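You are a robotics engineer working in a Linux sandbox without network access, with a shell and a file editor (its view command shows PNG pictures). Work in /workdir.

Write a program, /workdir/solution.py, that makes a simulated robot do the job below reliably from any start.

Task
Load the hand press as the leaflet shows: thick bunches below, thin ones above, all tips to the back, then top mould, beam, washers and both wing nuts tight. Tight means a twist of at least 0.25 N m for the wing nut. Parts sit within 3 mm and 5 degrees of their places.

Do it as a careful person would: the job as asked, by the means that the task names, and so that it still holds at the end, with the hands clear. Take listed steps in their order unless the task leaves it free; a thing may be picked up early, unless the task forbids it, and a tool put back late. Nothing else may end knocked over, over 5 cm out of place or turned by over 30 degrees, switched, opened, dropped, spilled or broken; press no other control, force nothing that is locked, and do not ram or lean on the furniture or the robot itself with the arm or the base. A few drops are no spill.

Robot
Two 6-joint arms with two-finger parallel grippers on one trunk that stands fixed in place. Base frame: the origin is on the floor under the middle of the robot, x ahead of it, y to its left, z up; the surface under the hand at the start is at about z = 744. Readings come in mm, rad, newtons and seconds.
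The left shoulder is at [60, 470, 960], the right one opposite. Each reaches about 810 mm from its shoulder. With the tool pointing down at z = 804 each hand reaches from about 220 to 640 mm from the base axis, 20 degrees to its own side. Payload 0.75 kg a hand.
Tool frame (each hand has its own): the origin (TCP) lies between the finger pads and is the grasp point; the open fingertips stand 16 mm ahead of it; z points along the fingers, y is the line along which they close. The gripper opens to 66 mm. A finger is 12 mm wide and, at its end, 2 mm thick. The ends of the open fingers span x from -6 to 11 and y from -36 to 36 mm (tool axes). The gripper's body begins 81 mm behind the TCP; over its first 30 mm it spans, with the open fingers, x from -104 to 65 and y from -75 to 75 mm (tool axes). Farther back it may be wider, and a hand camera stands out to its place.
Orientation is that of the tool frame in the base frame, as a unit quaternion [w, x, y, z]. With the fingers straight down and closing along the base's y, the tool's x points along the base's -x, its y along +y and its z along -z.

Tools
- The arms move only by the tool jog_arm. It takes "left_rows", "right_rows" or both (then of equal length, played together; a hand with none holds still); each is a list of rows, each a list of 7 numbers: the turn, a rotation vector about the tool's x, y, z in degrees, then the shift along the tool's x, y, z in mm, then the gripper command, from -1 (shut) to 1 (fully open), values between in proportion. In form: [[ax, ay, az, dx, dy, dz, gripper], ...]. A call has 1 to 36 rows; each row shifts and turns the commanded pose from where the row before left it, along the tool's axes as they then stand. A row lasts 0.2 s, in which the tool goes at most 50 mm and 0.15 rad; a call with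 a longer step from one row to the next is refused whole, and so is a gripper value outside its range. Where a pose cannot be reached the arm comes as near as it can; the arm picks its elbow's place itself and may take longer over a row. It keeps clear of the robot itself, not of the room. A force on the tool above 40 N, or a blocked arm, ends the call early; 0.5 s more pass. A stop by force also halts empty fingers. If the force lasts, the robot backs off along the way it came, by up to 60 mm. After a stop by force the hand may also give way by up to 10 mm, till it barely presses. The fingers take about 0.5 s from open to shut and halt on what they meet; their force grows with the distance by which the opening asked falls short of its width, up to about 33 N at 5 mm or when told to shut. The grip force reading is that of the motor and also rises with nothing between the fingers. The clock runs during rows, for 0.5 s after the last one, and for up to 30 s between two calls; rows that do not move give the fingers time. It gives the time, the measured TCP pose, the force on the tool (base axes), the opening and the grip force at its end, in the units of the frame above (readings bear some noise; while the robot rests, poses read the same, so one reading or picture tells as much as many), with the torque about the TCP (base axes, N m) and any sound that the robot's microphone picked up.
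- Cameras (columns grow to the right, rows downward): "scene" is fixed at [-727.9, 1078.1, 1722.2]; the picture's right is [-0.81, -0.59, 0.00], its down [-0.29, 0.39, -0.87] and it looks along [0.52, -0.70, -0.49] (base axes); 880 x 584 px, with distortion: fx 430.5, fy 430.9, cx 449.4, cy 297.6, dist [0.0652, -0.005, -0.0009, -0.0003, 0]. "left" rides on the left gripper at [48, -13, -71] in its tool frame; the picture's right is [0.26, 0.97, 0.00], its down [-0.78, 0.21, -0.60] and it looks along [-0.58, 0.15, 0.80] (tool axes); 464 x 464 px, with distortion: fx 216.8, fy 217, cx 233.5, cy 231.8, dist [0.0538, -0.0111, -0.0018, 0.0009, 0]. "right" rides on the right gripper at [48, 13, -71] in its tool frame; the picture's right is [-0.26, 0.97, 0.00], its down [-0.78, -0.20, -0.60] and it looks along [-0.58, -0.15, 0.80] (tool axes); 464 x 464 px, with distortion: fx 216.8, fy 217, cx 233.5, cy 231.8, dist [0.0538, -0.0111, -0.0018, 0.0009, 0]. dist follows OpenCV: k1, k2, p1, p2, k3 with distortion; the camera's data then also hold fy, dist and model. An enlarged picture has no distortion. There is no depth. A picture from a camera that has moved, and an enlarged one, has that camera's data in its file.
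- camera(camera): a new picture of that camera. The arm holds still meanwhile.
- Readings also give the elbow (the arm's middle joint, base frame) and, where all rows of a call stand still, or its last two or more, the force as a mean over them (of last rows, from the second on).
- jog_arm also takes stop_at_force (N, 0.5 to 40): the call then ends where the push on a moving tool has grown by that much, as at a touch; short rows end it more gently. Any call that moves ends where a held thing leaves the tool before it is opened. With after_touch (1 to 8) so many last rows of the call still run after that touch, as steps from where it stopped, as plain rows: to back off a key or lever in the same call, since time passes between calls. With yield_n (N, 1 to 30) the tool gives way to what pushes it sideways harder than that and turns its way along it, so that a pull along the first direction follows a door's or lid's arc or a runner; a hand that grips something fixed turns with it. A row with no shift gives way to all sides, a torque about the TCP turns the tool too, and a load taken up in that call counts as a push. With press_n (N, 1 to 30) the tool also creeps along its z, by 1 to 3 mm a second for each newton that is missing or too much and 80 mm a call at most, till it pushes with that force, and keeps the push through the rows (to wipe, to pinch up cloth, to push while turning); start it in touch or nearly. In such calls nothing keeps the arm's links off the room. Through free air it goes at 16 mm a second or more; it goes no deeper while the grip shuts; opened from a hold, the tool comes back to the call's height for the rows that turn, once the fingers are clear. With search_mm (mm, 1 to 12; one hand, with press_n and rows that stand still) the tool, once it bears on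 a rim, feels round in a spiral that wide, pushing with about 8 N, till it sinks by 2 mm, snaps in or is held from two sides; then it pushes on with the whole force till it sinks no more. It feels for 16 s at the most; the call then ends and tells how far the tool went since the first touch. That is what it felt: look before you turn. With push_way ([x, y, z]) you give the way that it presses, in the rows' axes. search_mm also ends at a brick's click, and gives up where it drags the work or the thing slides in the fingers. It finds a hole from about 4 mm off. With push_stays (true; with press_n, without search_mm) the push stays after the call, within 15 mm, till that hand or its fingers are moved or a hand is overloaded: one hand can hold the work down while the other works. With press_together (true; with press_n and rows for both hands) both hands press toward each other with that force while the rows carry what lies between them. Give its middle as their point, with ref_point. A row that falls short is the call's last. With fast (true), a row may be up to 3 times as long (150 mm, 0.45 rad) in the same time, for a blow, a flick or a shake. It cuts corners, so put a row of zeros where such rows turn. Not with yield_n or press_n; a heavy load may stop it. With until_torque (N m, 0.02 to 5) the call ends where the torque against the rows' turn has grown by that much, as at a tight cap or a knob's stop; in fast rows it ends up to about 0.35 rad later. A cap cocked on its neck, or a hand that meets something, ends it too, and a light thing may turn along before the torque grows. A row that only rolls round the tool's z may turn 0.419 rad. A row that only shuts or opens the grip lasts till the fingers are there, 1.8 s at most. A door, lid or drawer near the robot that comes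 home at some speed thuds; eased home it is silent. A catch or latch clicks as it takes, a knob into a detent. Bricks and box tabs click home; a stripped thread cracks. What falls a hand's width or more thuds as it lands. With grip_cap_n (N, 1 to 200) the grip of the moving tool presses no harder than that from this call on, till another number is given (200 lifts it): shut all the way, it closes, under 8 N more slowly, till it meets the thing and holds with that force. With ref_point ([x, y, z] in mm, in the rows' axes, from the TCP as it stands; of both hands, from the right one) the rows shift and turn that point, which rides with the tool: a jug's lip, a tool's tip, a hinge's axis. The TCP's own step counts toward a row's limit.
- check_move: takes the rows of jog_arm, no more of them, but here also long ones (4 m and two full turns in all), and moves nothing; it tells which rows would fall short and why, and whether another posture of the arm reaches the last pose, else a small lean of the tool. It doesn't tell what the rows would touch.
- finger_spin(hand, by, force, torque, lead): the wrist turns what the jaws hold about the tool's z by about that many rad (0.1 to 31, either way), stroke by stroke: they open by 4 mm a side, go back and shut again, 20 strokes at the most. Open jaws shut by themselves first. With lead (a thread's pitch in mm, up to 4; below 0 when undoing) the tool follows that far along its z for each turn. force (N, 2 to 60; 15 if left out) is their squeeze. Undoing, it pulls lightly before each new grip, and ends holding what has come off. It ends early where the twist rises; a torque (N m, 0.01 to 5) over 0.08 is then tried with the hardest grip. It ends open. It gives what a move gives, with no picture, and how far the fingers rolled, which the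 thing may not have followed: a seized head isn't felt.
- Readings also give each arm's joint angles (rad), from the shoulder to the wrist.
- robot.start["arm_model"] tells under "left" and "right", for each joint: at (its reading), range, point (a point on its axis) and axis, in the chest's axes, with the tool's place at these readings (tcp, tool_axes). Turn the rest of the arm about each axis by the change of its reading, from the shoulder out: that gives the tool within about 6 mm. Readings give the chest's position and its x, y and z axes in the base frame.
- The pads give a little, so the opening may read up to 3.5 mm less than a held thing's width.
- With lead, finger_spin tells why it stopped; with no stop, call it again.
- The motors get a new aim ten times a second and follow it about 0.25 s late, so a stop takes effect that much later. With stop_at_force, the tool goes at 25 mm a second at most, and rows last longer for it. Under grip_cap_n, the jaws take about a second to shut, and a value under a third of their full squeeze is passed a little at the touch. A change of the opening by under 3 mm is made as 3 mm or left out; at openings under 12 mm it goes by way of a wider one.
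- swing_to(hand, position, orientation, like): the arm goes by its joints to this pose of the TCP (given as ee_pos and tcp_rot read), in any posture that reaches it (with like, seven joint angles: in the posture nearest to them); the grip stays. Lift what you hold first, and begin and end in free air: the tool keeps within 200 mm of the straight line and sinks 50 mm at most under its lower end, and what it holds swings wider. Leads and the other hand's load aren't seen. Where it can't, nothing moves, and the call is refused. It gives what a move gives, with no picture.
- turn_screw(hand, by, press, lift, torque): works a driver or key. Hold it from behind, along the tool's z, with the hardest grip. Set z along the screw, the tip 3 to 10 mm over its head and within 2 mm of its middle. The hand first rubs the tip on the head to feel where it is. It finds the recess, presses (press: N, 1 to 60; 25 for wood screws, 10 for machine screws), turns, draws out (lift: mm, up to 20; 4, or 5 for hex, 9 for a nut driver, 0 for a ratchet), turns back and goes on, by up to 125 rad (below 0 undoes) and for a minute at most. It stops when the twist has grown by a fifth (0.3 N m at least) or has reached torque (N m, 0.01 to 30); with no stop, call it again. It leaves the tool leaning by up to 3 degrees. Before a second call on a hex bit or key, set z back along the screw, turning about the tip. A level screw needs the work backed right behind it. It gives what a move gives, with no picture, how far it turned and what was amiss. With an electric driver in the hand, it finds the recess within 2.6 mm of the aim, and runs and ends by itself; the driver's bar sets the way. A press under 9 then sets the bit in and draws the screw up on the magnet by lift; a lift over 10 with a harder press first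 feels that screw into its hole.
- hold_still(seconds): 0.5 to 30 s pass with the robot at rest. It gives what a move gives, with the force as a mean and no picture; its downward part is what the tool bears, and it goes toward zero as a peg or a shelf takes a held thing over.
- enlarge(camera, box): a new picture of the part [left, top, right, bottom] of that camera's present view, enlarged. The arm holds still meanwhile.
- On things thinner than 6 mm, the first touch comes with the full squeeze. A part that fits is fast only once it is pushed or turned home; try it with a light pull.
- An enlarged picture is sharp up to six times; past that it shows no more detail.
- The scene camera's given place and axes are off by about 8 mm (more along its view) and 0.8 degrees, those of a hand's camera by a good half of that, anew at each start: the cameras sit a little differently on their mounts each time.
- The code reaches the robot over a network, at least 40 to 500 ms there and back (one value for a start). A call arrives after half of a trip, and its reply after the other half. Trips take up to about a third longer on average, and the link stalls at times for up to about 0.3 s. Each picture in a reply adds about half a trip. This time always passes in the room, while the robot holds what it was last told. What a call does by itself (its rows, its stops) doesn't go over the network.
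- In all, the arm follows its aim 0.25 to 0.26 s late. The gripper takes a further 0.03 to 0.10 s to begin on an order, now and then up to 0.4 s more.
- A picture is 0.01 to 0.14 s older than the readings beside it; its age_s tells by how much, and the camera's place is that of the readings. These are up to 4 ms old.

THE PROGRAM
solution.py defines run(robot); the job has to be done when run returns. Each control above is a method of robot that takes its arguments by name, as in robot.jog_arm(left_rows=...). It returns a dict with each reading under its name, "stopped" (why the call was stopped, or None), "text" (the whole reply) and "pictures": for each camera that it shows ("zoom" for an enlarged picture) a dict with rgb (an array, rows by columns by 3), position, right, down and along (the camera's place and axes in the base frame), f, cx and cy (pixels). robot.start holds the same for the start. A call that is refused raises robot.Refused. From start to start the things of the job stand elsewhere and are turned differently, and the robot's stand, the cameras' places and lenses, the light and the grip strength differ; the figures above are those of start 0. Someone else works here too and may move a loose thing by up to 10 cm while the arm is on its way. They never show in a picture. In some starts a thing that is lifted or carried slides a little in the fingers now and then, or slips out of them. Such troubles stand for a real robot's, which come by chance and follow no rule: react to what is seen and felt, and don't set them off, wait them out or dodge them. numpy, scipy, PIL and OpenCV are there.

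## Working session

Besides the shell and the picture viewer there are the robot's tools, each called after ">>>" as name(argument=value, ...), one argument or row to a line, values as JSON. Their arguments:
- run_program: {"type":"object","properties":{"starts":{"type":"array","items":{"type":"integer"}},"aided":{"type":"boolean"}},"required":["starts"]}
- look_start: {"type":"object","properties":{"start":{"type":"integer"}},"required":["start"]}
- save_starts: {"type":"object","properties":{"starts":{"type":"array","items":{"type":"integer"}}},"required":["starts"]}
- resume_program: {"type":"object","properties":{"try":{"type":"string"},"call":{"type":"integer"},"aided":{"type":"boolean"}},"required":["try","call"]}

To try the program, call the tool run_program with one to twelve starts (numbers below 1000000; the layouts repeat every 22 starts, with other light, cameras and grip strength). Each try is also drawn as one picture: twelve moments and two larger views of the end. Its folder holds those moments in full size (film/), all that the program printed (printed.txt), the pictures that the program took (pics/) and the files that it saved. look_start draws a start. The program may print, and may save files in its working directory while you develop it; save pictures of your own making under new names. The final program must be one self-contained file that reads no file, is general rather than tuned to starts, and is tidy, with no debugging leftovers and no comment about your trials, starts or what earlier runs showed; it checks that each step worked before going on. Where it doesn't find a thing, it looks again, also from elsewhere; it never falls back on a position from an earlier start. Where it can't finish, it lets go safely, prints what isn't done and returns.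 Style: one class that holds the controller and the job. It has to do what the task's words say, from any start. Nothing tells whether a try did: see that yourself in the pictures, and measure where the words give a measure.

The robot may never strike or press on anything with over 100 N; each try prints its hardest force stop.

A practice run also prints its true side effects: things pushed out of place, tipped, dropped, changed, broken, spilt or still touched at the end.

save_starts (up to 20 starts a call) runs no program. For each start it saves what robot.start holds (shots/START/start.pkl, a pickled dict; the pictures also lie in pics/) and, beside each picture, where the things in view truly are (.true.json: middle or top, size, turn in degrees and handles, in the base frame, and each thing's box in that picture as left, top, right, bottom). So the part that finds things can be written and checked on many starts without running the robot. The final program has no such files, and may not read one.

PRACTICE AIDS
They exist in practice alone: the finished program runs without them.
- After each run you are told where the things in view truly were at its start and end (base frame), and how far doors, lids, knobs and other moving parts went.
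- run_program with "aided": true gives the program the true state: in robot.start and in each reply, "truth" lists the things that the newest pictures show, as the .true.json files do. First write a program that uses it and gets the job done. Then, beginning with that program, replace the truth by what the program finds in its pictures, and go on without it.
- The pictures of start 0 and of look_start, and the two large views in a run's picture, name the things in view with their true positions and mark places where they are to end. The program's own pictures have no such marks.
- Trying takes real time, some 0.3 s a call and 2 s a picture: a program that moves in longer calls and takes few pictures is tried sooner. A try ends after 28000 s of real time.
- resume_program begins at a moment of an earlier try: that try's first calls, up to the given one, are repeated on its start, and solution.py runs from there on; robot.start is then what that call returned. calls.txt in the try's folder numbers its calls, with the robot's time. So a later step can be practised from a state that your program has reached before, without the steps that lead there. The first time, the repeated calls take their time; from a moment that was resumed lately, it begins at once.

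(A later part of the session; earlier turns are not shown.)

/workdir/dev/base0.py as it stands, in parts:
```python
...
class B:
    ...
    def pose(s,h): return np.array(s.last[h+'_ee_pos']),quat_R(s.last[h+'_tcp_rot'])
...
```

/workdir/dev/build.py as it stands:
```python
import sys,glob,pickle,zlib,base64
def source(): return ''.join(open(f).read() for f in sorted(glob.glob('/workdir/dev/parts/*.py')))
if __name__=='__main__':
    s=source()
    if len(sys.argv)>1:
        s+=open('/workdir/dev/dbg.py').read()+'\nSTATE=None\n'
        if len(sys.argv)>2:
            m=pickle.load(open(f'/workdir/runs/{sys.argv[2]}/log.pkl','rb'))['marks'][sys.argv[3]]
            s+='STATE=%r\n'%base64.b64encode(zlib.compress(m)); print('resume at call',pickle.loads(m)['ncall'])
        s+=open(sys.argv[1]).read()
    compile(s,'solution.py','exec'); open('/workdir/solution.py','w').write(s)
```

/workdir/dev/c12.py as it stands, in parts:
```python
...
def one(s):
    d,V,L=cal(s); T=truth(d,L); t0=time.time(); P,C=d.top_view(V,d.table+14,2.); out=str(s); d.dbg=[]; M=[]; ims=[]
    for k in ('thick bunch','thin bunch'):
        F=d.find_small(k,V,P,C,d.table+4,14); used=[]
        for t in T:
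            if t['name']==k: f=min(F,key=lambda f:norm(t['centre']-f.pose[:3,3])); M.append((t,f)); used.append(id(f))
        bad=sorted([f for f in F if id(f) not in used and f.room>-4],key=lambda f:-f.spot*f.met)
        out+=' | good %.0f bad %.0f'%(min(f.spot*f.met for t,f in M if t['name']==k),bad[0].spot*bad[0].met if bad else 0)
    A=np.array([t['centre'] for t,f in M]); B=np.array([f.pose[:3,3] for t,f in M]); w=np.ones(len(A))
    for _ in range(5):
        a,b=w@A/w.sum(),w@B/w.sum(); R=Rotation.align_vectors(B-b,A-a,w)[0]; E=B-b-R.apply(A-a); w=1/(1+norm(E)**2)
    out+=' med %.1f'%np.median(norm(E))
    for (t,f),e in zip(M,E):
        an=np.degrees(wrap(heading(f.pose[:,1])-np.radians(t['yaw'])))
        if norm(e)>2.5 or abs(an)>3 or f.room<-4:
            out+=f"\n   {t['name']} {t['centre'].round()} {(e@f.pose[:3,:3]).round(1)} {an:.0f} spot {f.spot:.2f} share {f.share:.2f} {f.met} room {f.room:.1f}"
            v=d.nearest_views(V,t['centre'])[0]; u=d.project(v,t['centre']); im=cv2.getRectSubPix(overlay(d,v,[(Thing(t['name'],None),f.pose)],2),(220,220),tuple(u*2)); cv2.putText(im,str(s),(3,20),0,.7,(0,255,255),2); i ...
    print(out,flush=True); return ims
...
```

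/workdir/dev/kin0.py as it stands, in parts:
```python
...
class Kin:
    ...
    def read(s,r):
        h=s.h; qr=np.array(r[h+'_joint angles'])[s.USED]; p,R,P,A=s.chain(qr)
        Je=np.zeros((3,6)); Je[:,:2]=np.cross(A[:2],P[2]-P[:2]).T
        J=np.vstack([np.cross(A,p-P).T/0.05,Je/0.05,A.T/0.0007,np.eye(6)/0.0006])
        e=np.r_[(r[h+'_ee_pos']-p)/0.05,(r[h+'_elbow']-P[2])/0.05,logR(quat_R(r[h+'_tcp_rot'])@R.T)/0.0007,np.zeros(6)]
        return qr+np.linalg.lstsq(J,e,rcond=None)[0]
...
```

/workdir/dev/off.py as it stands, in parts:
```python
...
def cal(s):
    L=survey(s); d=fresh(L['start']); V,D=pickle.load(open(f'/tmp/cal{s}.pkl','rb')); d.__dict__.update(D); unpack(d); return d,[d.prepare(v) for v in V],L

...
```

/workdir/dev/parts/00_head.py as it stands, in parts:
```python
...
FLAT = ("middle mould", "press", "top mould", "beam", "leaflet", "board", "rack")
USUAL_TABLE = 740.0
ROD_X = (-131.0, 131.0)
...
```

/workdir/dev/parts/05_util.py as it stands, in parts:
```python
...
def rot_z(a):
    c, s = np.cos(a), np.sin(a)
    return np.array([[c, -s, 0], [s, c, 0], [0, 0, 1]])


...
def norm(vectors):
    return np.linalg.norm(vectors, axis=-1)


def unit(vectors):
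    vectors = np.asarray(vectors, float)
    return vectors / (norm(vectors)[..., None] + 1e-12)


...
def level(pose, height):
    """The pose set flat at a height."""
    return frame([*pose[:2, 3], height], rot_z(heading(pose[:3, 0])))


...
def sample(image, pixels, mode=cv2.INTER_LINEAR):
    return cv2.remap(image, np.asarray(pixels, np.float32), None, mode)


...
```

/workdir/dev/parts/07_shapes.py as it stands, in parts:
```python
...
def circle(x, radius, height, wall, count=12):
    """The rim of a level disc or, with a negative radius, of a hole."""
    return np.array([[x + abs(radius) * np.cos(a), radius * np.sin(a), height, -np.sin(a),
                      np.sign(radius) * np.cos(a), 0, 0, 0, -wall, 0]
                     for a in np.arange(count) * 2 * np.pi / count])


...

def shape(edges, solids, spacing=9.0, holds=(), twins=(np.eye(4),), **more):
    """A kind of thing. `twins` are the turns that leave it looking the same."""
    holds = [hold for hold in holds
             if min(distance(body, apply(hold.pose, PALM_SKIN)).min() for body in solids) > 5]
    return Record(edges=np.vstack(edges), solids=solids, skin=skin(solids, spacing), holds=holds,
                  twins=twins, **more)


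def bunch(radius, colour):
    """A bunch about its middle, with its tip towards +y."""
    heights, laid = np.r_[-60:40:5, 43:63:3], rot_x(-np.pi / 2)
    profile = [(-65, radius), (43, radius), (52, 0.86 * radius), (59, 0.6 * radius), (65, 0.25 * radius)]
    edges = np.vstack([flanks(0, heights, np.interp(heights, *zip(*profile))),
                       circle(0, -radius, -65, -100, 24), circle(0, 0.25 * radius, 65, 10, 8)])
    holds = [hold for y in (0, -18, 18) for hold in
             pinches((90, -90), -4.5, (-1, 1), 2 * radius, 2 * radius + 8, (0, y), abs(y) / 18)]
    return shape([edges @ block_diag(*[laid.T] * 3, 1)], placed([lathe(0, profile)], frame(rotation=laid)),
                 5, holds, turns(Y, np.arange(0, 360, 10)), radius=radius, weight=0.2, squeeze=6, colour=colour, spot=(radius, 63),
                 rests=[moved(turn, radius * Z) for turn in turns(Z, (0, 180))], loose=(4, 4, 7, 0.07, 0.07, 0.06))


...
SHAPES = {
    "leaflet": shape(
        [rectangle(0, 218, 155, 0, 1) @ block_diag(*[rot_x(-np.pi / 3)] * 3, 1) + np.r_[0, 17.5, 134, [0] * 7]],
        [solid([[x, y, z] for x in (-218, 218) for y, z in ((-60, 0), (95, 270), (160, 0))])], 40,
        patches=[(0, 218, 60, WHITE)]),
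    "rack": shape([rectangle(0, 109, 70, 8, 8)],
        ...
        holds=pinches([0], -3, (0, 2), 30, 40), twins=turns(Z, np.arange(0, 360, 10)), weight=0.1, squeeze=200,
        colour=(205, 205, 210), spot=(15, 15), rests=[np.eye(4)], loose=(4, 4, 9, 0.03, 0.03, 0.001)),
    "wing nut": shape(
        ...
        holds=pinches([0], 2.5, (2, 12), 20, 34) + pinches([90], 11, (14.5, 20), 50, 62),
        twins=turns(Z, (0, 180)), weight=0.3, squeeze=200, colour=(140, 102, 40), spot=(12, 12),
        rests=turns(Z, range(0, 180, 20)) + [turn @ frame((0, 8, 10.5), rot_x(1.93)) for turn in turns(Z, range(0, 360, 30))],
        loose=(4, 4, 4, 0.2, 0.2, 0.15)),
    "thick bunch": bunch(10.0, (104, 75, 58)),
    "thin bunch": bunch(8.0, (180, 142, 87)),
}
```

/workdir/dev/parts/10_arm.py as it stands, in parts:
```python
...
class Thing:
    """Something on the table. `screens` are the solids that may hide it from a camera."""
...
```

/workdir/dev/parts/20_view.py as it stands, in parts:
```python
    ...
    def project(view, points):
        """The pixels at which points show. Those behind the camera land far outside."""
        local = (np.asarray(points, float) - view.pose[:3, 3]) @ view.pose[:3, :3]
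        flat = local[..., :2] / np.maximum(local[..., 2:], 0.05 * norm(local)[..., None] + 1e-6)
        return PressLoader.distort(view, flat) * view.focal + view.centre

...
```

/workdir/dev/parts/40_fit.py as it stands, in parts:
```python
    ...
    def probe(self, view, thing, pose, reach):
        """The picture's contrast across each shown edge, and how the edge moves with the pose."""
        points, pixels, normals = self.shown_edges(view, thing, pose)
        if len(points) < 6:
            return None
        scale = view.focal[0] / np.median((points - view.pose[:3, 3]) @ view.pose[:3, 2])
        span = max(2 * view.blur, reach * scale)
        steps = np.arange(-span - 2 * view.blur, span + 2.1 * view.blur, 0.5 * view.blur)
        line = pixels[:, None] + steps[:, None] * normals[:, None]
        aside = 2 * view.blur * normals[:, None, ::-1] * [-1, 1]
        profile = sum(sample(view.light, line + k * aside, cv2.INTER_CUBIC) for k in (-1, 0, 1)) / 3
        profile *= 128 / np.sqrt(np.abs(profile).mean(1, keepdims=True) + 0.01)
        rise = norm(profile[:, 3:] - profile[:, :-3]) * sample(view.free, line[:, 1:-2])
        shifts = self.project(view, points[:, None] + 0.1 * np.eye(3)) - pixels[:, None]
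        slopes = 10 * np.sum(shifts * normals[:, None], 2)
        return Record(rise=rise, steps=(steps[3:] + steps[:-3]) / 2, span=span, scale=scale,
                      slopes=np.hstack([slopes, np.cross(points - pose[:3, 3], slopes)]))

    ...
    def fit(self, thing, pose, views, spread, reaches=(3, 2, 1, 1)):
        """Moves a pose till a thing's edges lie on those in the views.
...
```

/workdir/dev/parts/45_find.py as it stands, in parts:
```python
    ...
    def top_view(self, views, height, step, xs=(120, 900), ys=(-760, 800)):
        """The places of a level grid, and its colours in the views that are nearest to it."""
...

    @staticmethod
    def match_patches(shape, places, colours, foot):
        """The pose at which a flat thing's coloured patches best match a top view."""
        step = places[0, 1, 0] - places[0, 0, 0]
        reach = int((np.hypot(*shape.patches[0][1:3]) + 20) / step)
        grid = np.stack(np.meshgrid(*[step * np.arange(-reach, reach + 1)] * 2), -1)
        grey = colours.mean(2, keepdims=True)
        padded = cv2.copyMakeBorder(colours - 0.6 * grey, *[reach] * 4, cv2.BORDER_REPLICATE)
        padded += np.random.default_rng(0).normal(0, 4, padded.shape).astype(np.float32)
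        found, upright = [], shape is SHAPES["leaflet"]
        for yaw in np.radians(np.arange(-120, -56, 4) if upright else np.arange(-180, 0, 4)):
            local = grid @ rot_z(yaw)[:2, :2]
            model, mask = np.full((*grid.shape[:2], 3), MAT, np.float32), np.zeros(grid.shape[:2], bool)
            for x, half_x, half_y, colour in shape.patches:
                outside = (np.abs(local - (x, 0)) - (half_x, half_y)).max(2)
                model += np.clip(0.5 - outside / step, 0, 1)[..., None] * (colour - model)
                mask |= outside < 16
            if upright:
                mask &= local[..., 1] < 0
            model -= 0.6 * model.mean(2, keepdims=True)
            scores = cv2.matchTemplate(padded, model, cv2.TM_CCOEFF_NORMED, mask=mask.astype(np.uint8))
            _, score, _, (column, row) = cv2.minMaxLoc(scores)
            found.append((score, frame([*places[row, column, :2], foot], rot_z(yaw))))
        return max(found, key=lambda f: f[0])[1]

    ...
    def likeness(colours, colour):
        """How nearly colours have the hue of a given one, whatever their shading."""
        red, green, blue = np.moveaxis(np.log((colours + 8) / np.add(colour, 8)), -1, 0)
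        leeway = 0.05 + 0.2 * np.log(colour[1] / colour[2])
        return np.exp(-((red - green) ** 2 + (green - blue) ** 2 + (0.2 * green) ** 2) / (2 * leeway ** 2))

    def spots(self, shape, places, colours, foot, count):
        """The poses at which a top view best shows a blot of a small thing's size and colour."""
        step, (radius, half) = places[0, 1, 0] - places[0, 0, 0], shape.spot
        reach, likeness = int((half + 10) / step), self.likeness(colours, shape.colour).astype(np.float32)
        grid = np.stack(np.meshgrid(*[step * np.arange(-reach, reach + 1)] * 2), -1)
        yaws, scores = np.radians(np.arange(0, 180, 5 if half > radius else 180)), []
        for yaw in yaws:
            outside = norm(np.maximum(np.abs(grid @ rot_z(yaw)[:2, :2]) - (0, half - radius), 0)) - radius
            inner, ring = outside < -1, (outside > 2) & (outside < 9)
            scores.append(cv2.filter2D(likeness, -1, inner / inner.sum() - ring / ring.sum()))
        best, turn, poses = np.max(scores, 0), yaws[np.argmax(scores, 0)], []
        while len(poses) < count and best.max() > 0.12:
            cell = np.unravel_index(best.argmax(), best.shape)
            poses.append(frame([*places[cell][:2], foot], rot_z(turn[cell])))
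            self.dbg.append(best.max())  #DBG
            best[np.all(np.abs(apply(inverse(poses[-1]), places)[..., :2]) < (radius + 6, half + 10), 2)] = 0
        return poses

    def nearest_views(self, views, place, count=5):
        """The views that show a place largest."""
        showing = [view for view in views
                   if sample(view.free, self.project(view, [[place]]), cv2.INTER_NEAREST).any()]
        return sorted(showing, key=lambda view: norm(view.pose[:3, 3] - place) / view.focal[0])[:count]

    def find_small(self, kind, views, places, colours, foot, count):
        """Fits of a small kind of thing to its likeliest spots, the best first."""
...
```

View /tmp/m.png

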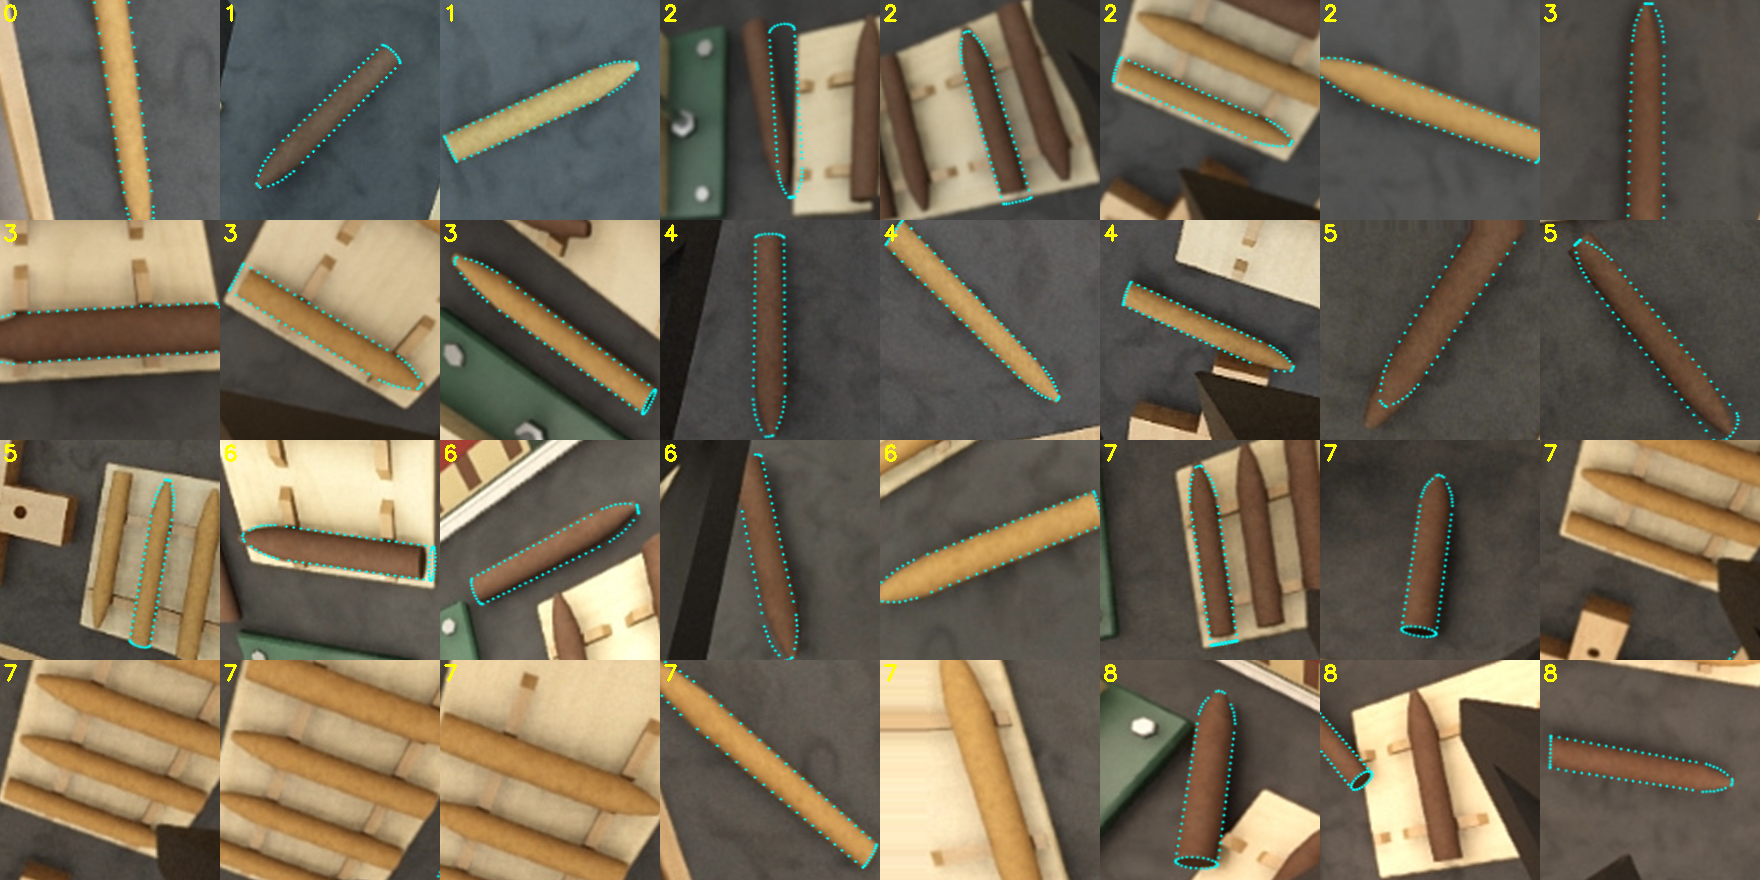

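```bash
cd /workdir/dev; python3 - <<'E'
p='parts/45_find.py'; s=open(p).read()
i=s.index("    @staticmethod\n    def likeness"); j=s.index("    def spots"); s=s[:i]+s[j:]
s=s.replace("reach, likeness = int((half + 10) / step), self.likeness(colours, shape.colour).astype(np.float32)","reach, tint = int((half + 10) / step), np.log(colours + 8) @ np.float32(shape.tint)")
s=s.replace('''            outside = norm(np.maximum(np.abs(grid @ rot_z(yaw)[:2, :2]) - (0, half - radius), 0)) - radius
            inner, ring = outside < -1, (outside > 2) & (outside < 9)
            scores.append(cv2.filter2D(likeness, -1, inner / inner.sum() - ring / ring.sum()))
''','''            local = grid @ rot_z(yaw)[:2, :2]
            outside = norm(np.maximum(np.abs(local) - (0, half - radius), 0)) - radius
            quarters = [np.all(local * signs >= 0, 2) for signs in product((1, -1), repeat=2)]
            parts = [(quarter & (outside < -1), quarter & (outside > 1) & (outside < 8)) for quarter in quarters]
            contrasts = [cv2.filter2D(tint, -1, inner / inner.sum() - ring / ring.sum()) for inner, ring in parts]
            scores.append((np.mean(contrasts, 0) + np.min(contrasts, 0)) / 2)
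''').replace("best.max() > 0.12","best.max() > 0.3")
open(p,'w').write(s)
p='parts/07_shapes.py'; s=open(p).read()
s=s.replace("def bunch(radius, colour)","def bunch(radius, tint)").replace("colour=colour","tint=tint").replace("(104, 75, 58)","(5, -5, 0)").replace("(180, 142, 87)","(0, 3.5, -3.5)").replace("colour=(205, 205, 210)","tint=(-2.5, -2.5, 7)").replace("colour=(140, 102, 40)","tint=(0, 2, -2)")
s=s.replace("twins=(np.eye(4),), **more):","twins=(np.eye(4),), tint=None, **more):").replace("twins=twins, **more)","twins=twins, tint=tint, **more)")
open(p,'w').write(s)
p='parts/40_fit.py'; s=open(p).read()
s=s.replace('''        profile *= 128 / np.sqrt(np.abs(profile).mean(1, keepdims=True) + 0.01)
        rise = norm(profile[:, 3:] - profile[:, :-3]) * sample(view.free, line[:, 1:-2])
''','''        levels = 128 * profile / np.sqrt(np.abs(profile).mean(1, keepdims=True) + 0.01)
        rise = norm(levels[:, 3:] - levels[:, :-3]) * sample(view.free, line[:, 1:-2])
        if thing.kind in BUNCHES:
            tint = np.pad(np.log(np.abs(profile) + 0.003) @ thing.shape.tint / 2, ((0, 0), (3, 3)), "edge")
            rise *= np.clip(1.6 * (tint[:, :-9] - tint[:, 9:]), 0, 1.4) ** 2
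''')
open(p,'w').write(s)
p='parts/00_head.py'; s=open(p).read()
s=s.replace('''USUAL_TABLE =''','''BUNCHES = ("thick bunch", "thin bunch")
USUAL_TABLE =''')
open(p,'w').write(s)
E
sed -i 's/if norm(e)>2.5 or abs(an)>3 or f.room<-4:/if norm(e)>4 or abs(an)>3 or f.room<-6:/; s/f.room>-4\]/f.room>-6]/' c12.py; time python3 c12.py
```

```text
0 | good 171 bad 97 | good 142 bad 97 med 2.3
   thin bunch [640. -50. 752.] [-1.   4.6  1.7] 1 spot 0.63 share 0.68 272 room 1.1
   thin bunch [ 433. -161.  760.] [ 0.2  4.2 -0.7] 0 spot 0.97 share 0.63 215 room -3.7
   thin bunch [ 329. -253.  752.] [-1.2  0.  -0.3] -179 spot 0.87 share 0.63 164 room -0.7
   thin bunch [ 387. -423.  752.] [ 0.  -3.1 -4.2] -179 spot 1.33 share 0.57 167 room -5.5
1 | good 170 bad 120 | good 199 bad 107 med 2.2
   thick bunch [ 628. -471.  741.] [ 1.1 -4.5 -5.4] -0 spot 1.28 share 0.42 133 room -9.0
   thin bunch [ 333. -219.  747.] [-0.1 -5.9  0.1] -0 spot 0.97 share 0.76 270 room -2.7
   thin bunch [ 367. -293.  747.] [-0.7 -6.1  1.5] 0 spot 0.98 share 0.70 232 room -2.7
   thin bunch [ 364. -329.  747.] [-0.1 -4.8  0.6] 0 spot 0.95 share 0.77 257 room -3.3
2 | good 168 bad 126 | good 196 bad 103 med 2.6
   thin bunch [ 387. -170.  746.] [ 0.  -6.5 -1.1] 0 spot 0.94 share 0.73 257 room -3.8
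   thin bunch [ 393. -420.  738.] [ 0.2 -0.9 -8.3] 0 spot 1.42 share 0.72 239 room -7.6
   thin bunch [ 276. -341.  738.] [ 2.6 -0.1  8.9] -0 spot 0.90 share 0.68 227 room 8.7
   thin bunch [ 384. -278.  746.] [ 0.6 -8.3  3.2] 1 spot 0.96 share 0.70 204 room -2.5
   thin bunch [ 382. -314.  746.] [ 0.8 -1.9  3.8] 1 spot 0.92 share 0.75 238 room -2.1
3 | good 194 bad 100 | good 136 bad 132 med 2.7
   thick bunch [ 528. -527.  756.] [-1.1 -2.4 -0.2] 177 spot 1.21 share 0.49 175 room -6.7
   thick bunch [ 311. -475.  756.] [ 2.  -5.1 -7.4] -0 spot 1.26 share 0.56 166 room -8.6
   thick bunch [ 469. -415.  764.] [-0.4 -0.   5.1] -0 spot 0.96 share 0.71 232 room -3.4
   thin bunch [ 337. -190.  762.] [-0.6 -5.8 -1.7] -0 spot 0.98 share 0.62 210 room -3.8
5 | good 153 bad 36 | good 202 bad 140 med 1.4
   thick bunch [589. -86. 743.] [ 1.6  2.7 -0.2] -179 spot 0.80 share 0.56 192 room 0.5
4 | good 194 bad 104 | good 186 bad 114 med 2.4
   thin bunch [ 389. -470.  744.] [-0.7  4.  -9.5] 0 spot 1.48 share 0.71 269 room -14.1
   thin bunch [ 362. -289.  752.] [-1.3 -6.4  4. ] 0 spot 0.90 share 0.70 224 room -2.3
   thin bunch [ 364. -361.  752.] [-0.3 -5.5 -0.2] -0 spot 0.92 share 0.78 203 room -3.5
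6 | good 195 bad 105 | good 231 bad 88 med 2.4
   thick bunch [ 629. -120.  743.] [ 4.1 -1.   1.6] -2 spot 0.82 share 0.68 252 room 1.9
   thin bunch [ 415. -404.  741.] [ 0.6 -1.8 -5.7] -0 spot 1.31 share 0.71 234 room -6.8
   thin bunch [ 373. -302.  749.] [ 1.1 -0.4  3.9] 0 spot 1.04 share 0.76 235 room -2.5
7 | good 168 bad 117 | good 216 bad 126 med 1.0
   thick bunch [ 506. -410.  743.] [ 0.8 -1.8 -5.6] 1 spot 1.19 share 0.47 141 room -13.2
   thin bunch [ 337. -410.  741.] [ 0.  -0.3 -0.2] -180 spot 1.36 share 0.65 180 room -1.7
   thin bunch [ 371. -294.  749.] [-0.3 -6.2  0.5] -0 spot 0.93 share 0.66 232 room -3.9
8 | good 227 bad 116 | good 195 bad 125 med 2.2
   thick bunch [ 393. -527.  748.] [  1.    0.6 -10.6] -0 spot 1.18 share 0.56 217 room -9.4
   thin bunch [ 416. -306.  753.] [ 0.2 -0.2  4.1] 0 spot 1.01 share 0.76 274 room -2.5
   thin bunch [ 406. -414.  753.] [-1.9 -7.7  4.4] -0 spot 1.02 share 0.73 222 room -1.7
9 | good 173 bad 47 | good 176 bad 151 med 4.0
   thick bunch [ 688. -248.  742.] [ 5.3  2.1 -3.7] -2 spot 1.00 share 0.53 173 room -5.6
   thick bunch [ 467. -129.  742.] [-1.8  4.9 -3.8] 1 spot 1.26 share 0.65 213 room -4.8
   thick bunch [ 490. -331.  750.] [ 0.9 -0.6  4. ] -0 spot 0.87 share 0.72 274 room -3.5
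   thick bunch [ 492. -367.  750.] [-0.3 -0.4  5.8] -1 spot 0.91 share 0.69 237 room -2.3
   thin bunch [ 328. -306.  748.] [  0.8 -19.4   0.3] 0 spot 0.94 share 0.70 188 room -4.0
   thin bunch [ 308. -499.  740.] [-0.1  5.7 -2.5] -0 spot 1.39 share 0.64 192 room -3.4
10 | good 177 bad 139 | good 170 bad 121 med 1.3
   thick bunch [ 422. -393.  755.] [ 1.8 -2.4 -2.7] -1 spot 1.13 share 0.72 217 room -2.2
   thin bunch [ 391. -185.  761.] [-0.5  6.4 -1.4] -1 spot 0.92 share 0.60 195 room -3.9
   thin bunch [ 390. -221.  761.] [ 0.5  4.6 -1.8] -1 spot 0.95 share 0.63 206 room -3.7
   thin bunch [ 326. -399.  753.] [-0.2 -2.2  0.1] 179 spot 1.40 share 0.60 173 room 0.9
11 | good 180 bad 106 | good 198 bad 16 med 1.7
   thick bunch [ 742. -385.  764.] [ 2.1 -2.2 -3. ] 2 spot 0.99 share 0.57 182 room -6.6
   thin bunch [ 388. -297.  765.] [-1.2 -7.   3.6] 0 spot 0.97 share 0.63 204 room -2.8
   thin bunch [ 392. -333.  765.] [ 1.5 -0.7  3.7] 0 spot 0.98 share 0.74 239 room -2.3
12 | good 197 bad 98 | good 186 bad 118 med 1.6
   thick bunch [ 500. -442.  745.] [ 2.  -3.4 -1.9] -180 spot 1.28 share 0.66 203 room -1.0
   thick bunch [ 413. -437.  745.] [ 1.9  0.4 -4.2] -0 spot 1.27 share 0.69 209 room -3.1
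13 | good 144 bad 128 | good 219 bad 99 med 1.1
   thick bunch [ 617. -375.  755.] [-4.1 17.6 -5.8] -180 spot 0.88 share 0.54 163 room -5.0
   thick bunch [ 460. -386.  750.] [ 0.5 -3.6 -6.4] 1 spot 1.18 share 0.57 193 room -6.6
14 | good 168 bad 101 | good 200 bad 131 med 1.7
   thick bunch [ 423. -336.  754.] [ -0.6 -10.3  -0.7] 0 spot 1.22 share 0.77 254 room -2.4
   thick bunch [ 640. -313.  754.] [ 4.6 -0.4  5.2] 0 spot 1.00 share 0.69 192 room 5.2
   thin bunch [306. -90. 760.] [ 0.2 -4.7  0.2] 0 spot 0.85 share 0.74 236 room -3.6
   thin bunch [ 306. -126.  760.] [ 0.9 -5.3  1.6] 0 spot 0.88 share 0.72 236 room -3.9
15 | good 134 bad 103 | good 201 bad 109 med 1.3
   thick bunch [ 722. -309.  767.] [-1.7 -0.6  3.7] -2 spot 0.93 share 0.53 173 room 1.4
   thin bunch [ 300. -157.  758.] [-0.6  6.3 -3. ] 0 spot 1.14 share 0.59 185 room -3.6
   thin bunch [ 417. -360.  758.] [ -0.4 -12.1  -0.9] 1 spot 1.37 share 0.71 235 room -2.2
16 | good 138 bad 131 | good 176 bad 125 med 0.9
   thick bunch [ 696. -247.  743.] [-4.6 -5.2 -6.2] -1 spot 0.95 share 0.45 146 room -8.7
   thick bunch [ 625. -487.  743.] [-1.4  0.7 -8.4] 179 spot 1.18 share 0.53 170 room -8.8
   thin bunch [ 391. -550.  741.] [ 1.1 -1.3 -4.1] 0 spot 1.18 share 0.74 238 room -2.5
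17 | good 156 bad 118 | good 192 bad 154 med 2.5
   thick bunch [680. -46. 742.] [5.7 1.9 4.8] -1 spot 0.88 share 0.63 177 room -4.4
   thick bunch [ 354. -388.  742.] [-0.3  2.  -6.5] 1 spot 1.27 share 0.65 166 room -5.8
   thin bunch [ 396. -110.  748.] [-0.6 -4.9 -0.5] 0 spot 0.91 share 0.71 244 room -3.9
   thin bunch [ 393. -146.  748.] [-0.1  5.1 -2.1] 1 spot 0.92 share 0.64 209 room -3.2
18 | good 180 bad 116 | good 223 bad 148 med 1.4
   thin bunch [ 436. -162.  751.] [ 4.   3.3 -3.8] -1 spot 1.21 share 0.63 202 room -5.5
   thin bunch [ 418. -313.  759.] [-0.1  0.2  6. ] 0 spot 0.96 share 0.72 254 room -2.6
19 | good 163 bad 122 | good 194 bad 145 med 1.5
   thick bunch [ 442. -443.  741.] [-1.9  1.6 -2.8] 1 spot 1.17 share 0.47 139 room -6.6
   thick bunch [ 391. -535.  741.] [-1.3  0.6 -6.8] 179 spot 1.11 share 0.45 161 room -10.5
   thick bunch [ 547. -379.  749.] [ 2.7 -1.3  4.1] -1 spot 1.06 share 0.64 190 room 2.9
   thick bunch [ 716. -411.  741.] [-2.4  1.3 -1.9] 0 spot 1.10 share 0.71 262 room -7.0
real	1m15.743s
user	2m23.710s
sys	0m4.098s
```

```bash
cd /workdir/dev; python3 - <<'E'
p='parts/40_fit.py'; s=open(p).read()
i=s.index("        if thing.kind in BUNCHES:"); j=s.index("        shifts = self.project"); s=s[:i]+s[j:]
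open(p,'w').write(s)
E
cat > c13.py <<'E'
from off import *
ims=[]; acc={k:[] for k in BUNCHES}; res={k:[] for k in BUNCHES}
for s in (4,6,10,13,15):
    d,V,L=cal(s); d.dbg=[]; P,C=d.top_view(V,d.table+14,2.)
    for k in BUNCHES:
        th=Thing(k,None); r=th.shape.radius
        for f in d.find_small(k,V,P,C,d.table+4,10):
            if f.share>.84 and abs(f.pose[2,3]-d.table-8-r)<2 and f.met>200:
                T=level(f.pose,d.table+8+r)
                for v in d.nearest_views(V,T[:3,3],3):
                    g=d.fit(th,T,[v],(1,1,.01,.001,.001,.02),(1,1)); T=g.pose
                    side=unit(np.cross(T[:3,1],v.pose[:3,3]-T[:3,3]))
                    G=T[:3,3]+np.arange(-75,75,.2)[None,:,None]*T[:3,1]+np.arange(-16,16.1,.2)[:,None,None]*side; U=d.project(v,G)
                    if sample(v.free,U).all() and abs(unit(v.pose[:3,3]-T[:3,3])@T[:3,1])<.35: acc[k].append(sample(v.rgb,U,cv2.INTER_CUBIC))
for k in BUNCHES:
    im=np.median(acc[k],0).astype(np.uint8)[...,::-1].copy(); ims.append(im.copy()); print(len(acc[k]))
    for e in SHAPES[k].edges:
        if e[9]>0:
            for sg in (1,-1): cv2.circle(im,(int((e[1]+75)*5),int(round(80+sg*5*e[9]))),1,(255,255,0),-1)
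    for y in (-65,65): cv2.line(im,((y+75)*5,70),((y+75)*5,90),(255,255,0))
    ims.append(im)
d,V,L=cal(19); v=V[9]; a=v.rgb[...,::-1]
t=[np.repeat((np.log(v.light+.001)@SHAPES[k].tint/2*100+20).clip(0,255).astype(np.uint8)[...,None],3,2) for k in BUNCHES]
top=np.vstack([np.hstack(ims[:2]),np.hstack(ims[2:])]); b=np.hstack([a,*t]); cv2.imwrite('/tmp/m.png',np.vstack([top,np.pad(b,((0,0),(0,1500-b.shape[1]),(0,0)))]))
E
python3 c13.py
```

```text
16
34
```

View /tmp/m.png

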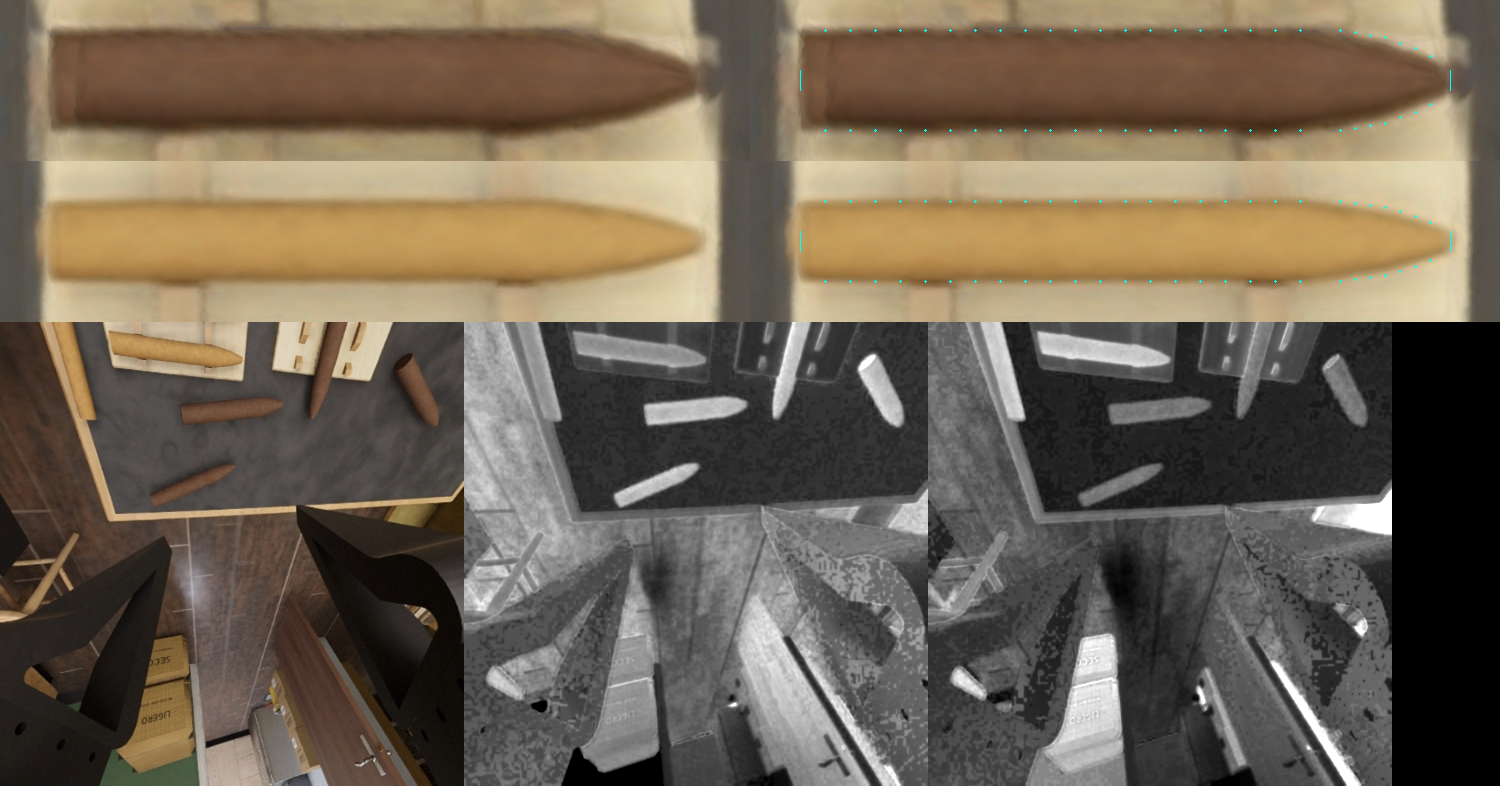

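```bash
cd /workdir/dev; cat >> c13.py <<'E'
for k in BUNCHES:
    im=np.median(acc[k],0); b=im[...,2]**1.5; r=SHAPES[k].radius; o=[]
    for y in (-55,-20,0,20,26,42,46,50,54,58,61,63,64):
        c=b[:,(y+75)*5-2:(y+75)*5+3].mean(1); lo=b[70:90,300:600].mean(); hi=np.r_[c[12:20],c[-20:-12]].mean(); o.append((y,round(float((c<(lo+hi)/2).sum()/10/r),2)))
    print(o)
E
python3 c13.py
```

```text
16
34
[(-55, 1.03), (-20, 1.06), (0, 1.05), (20, 1.05), (26, 1.12), (42, 1.0), (46, 0.89), (50, 0.81), (54, 0.7), (58, 0.57), (61, 0.45), (63, 0.35), (64, 0.52)]
[(-55, 1.09), (-20, 1.1), (0, 1.09), (20, 1.07), (26, 1.15), (42, 1.0), (46, 0.91), (50, 0.84), (54, 0.74), (58, 0.6), (61, 0.47), (63, 0.4), (64, 0.34)]
```

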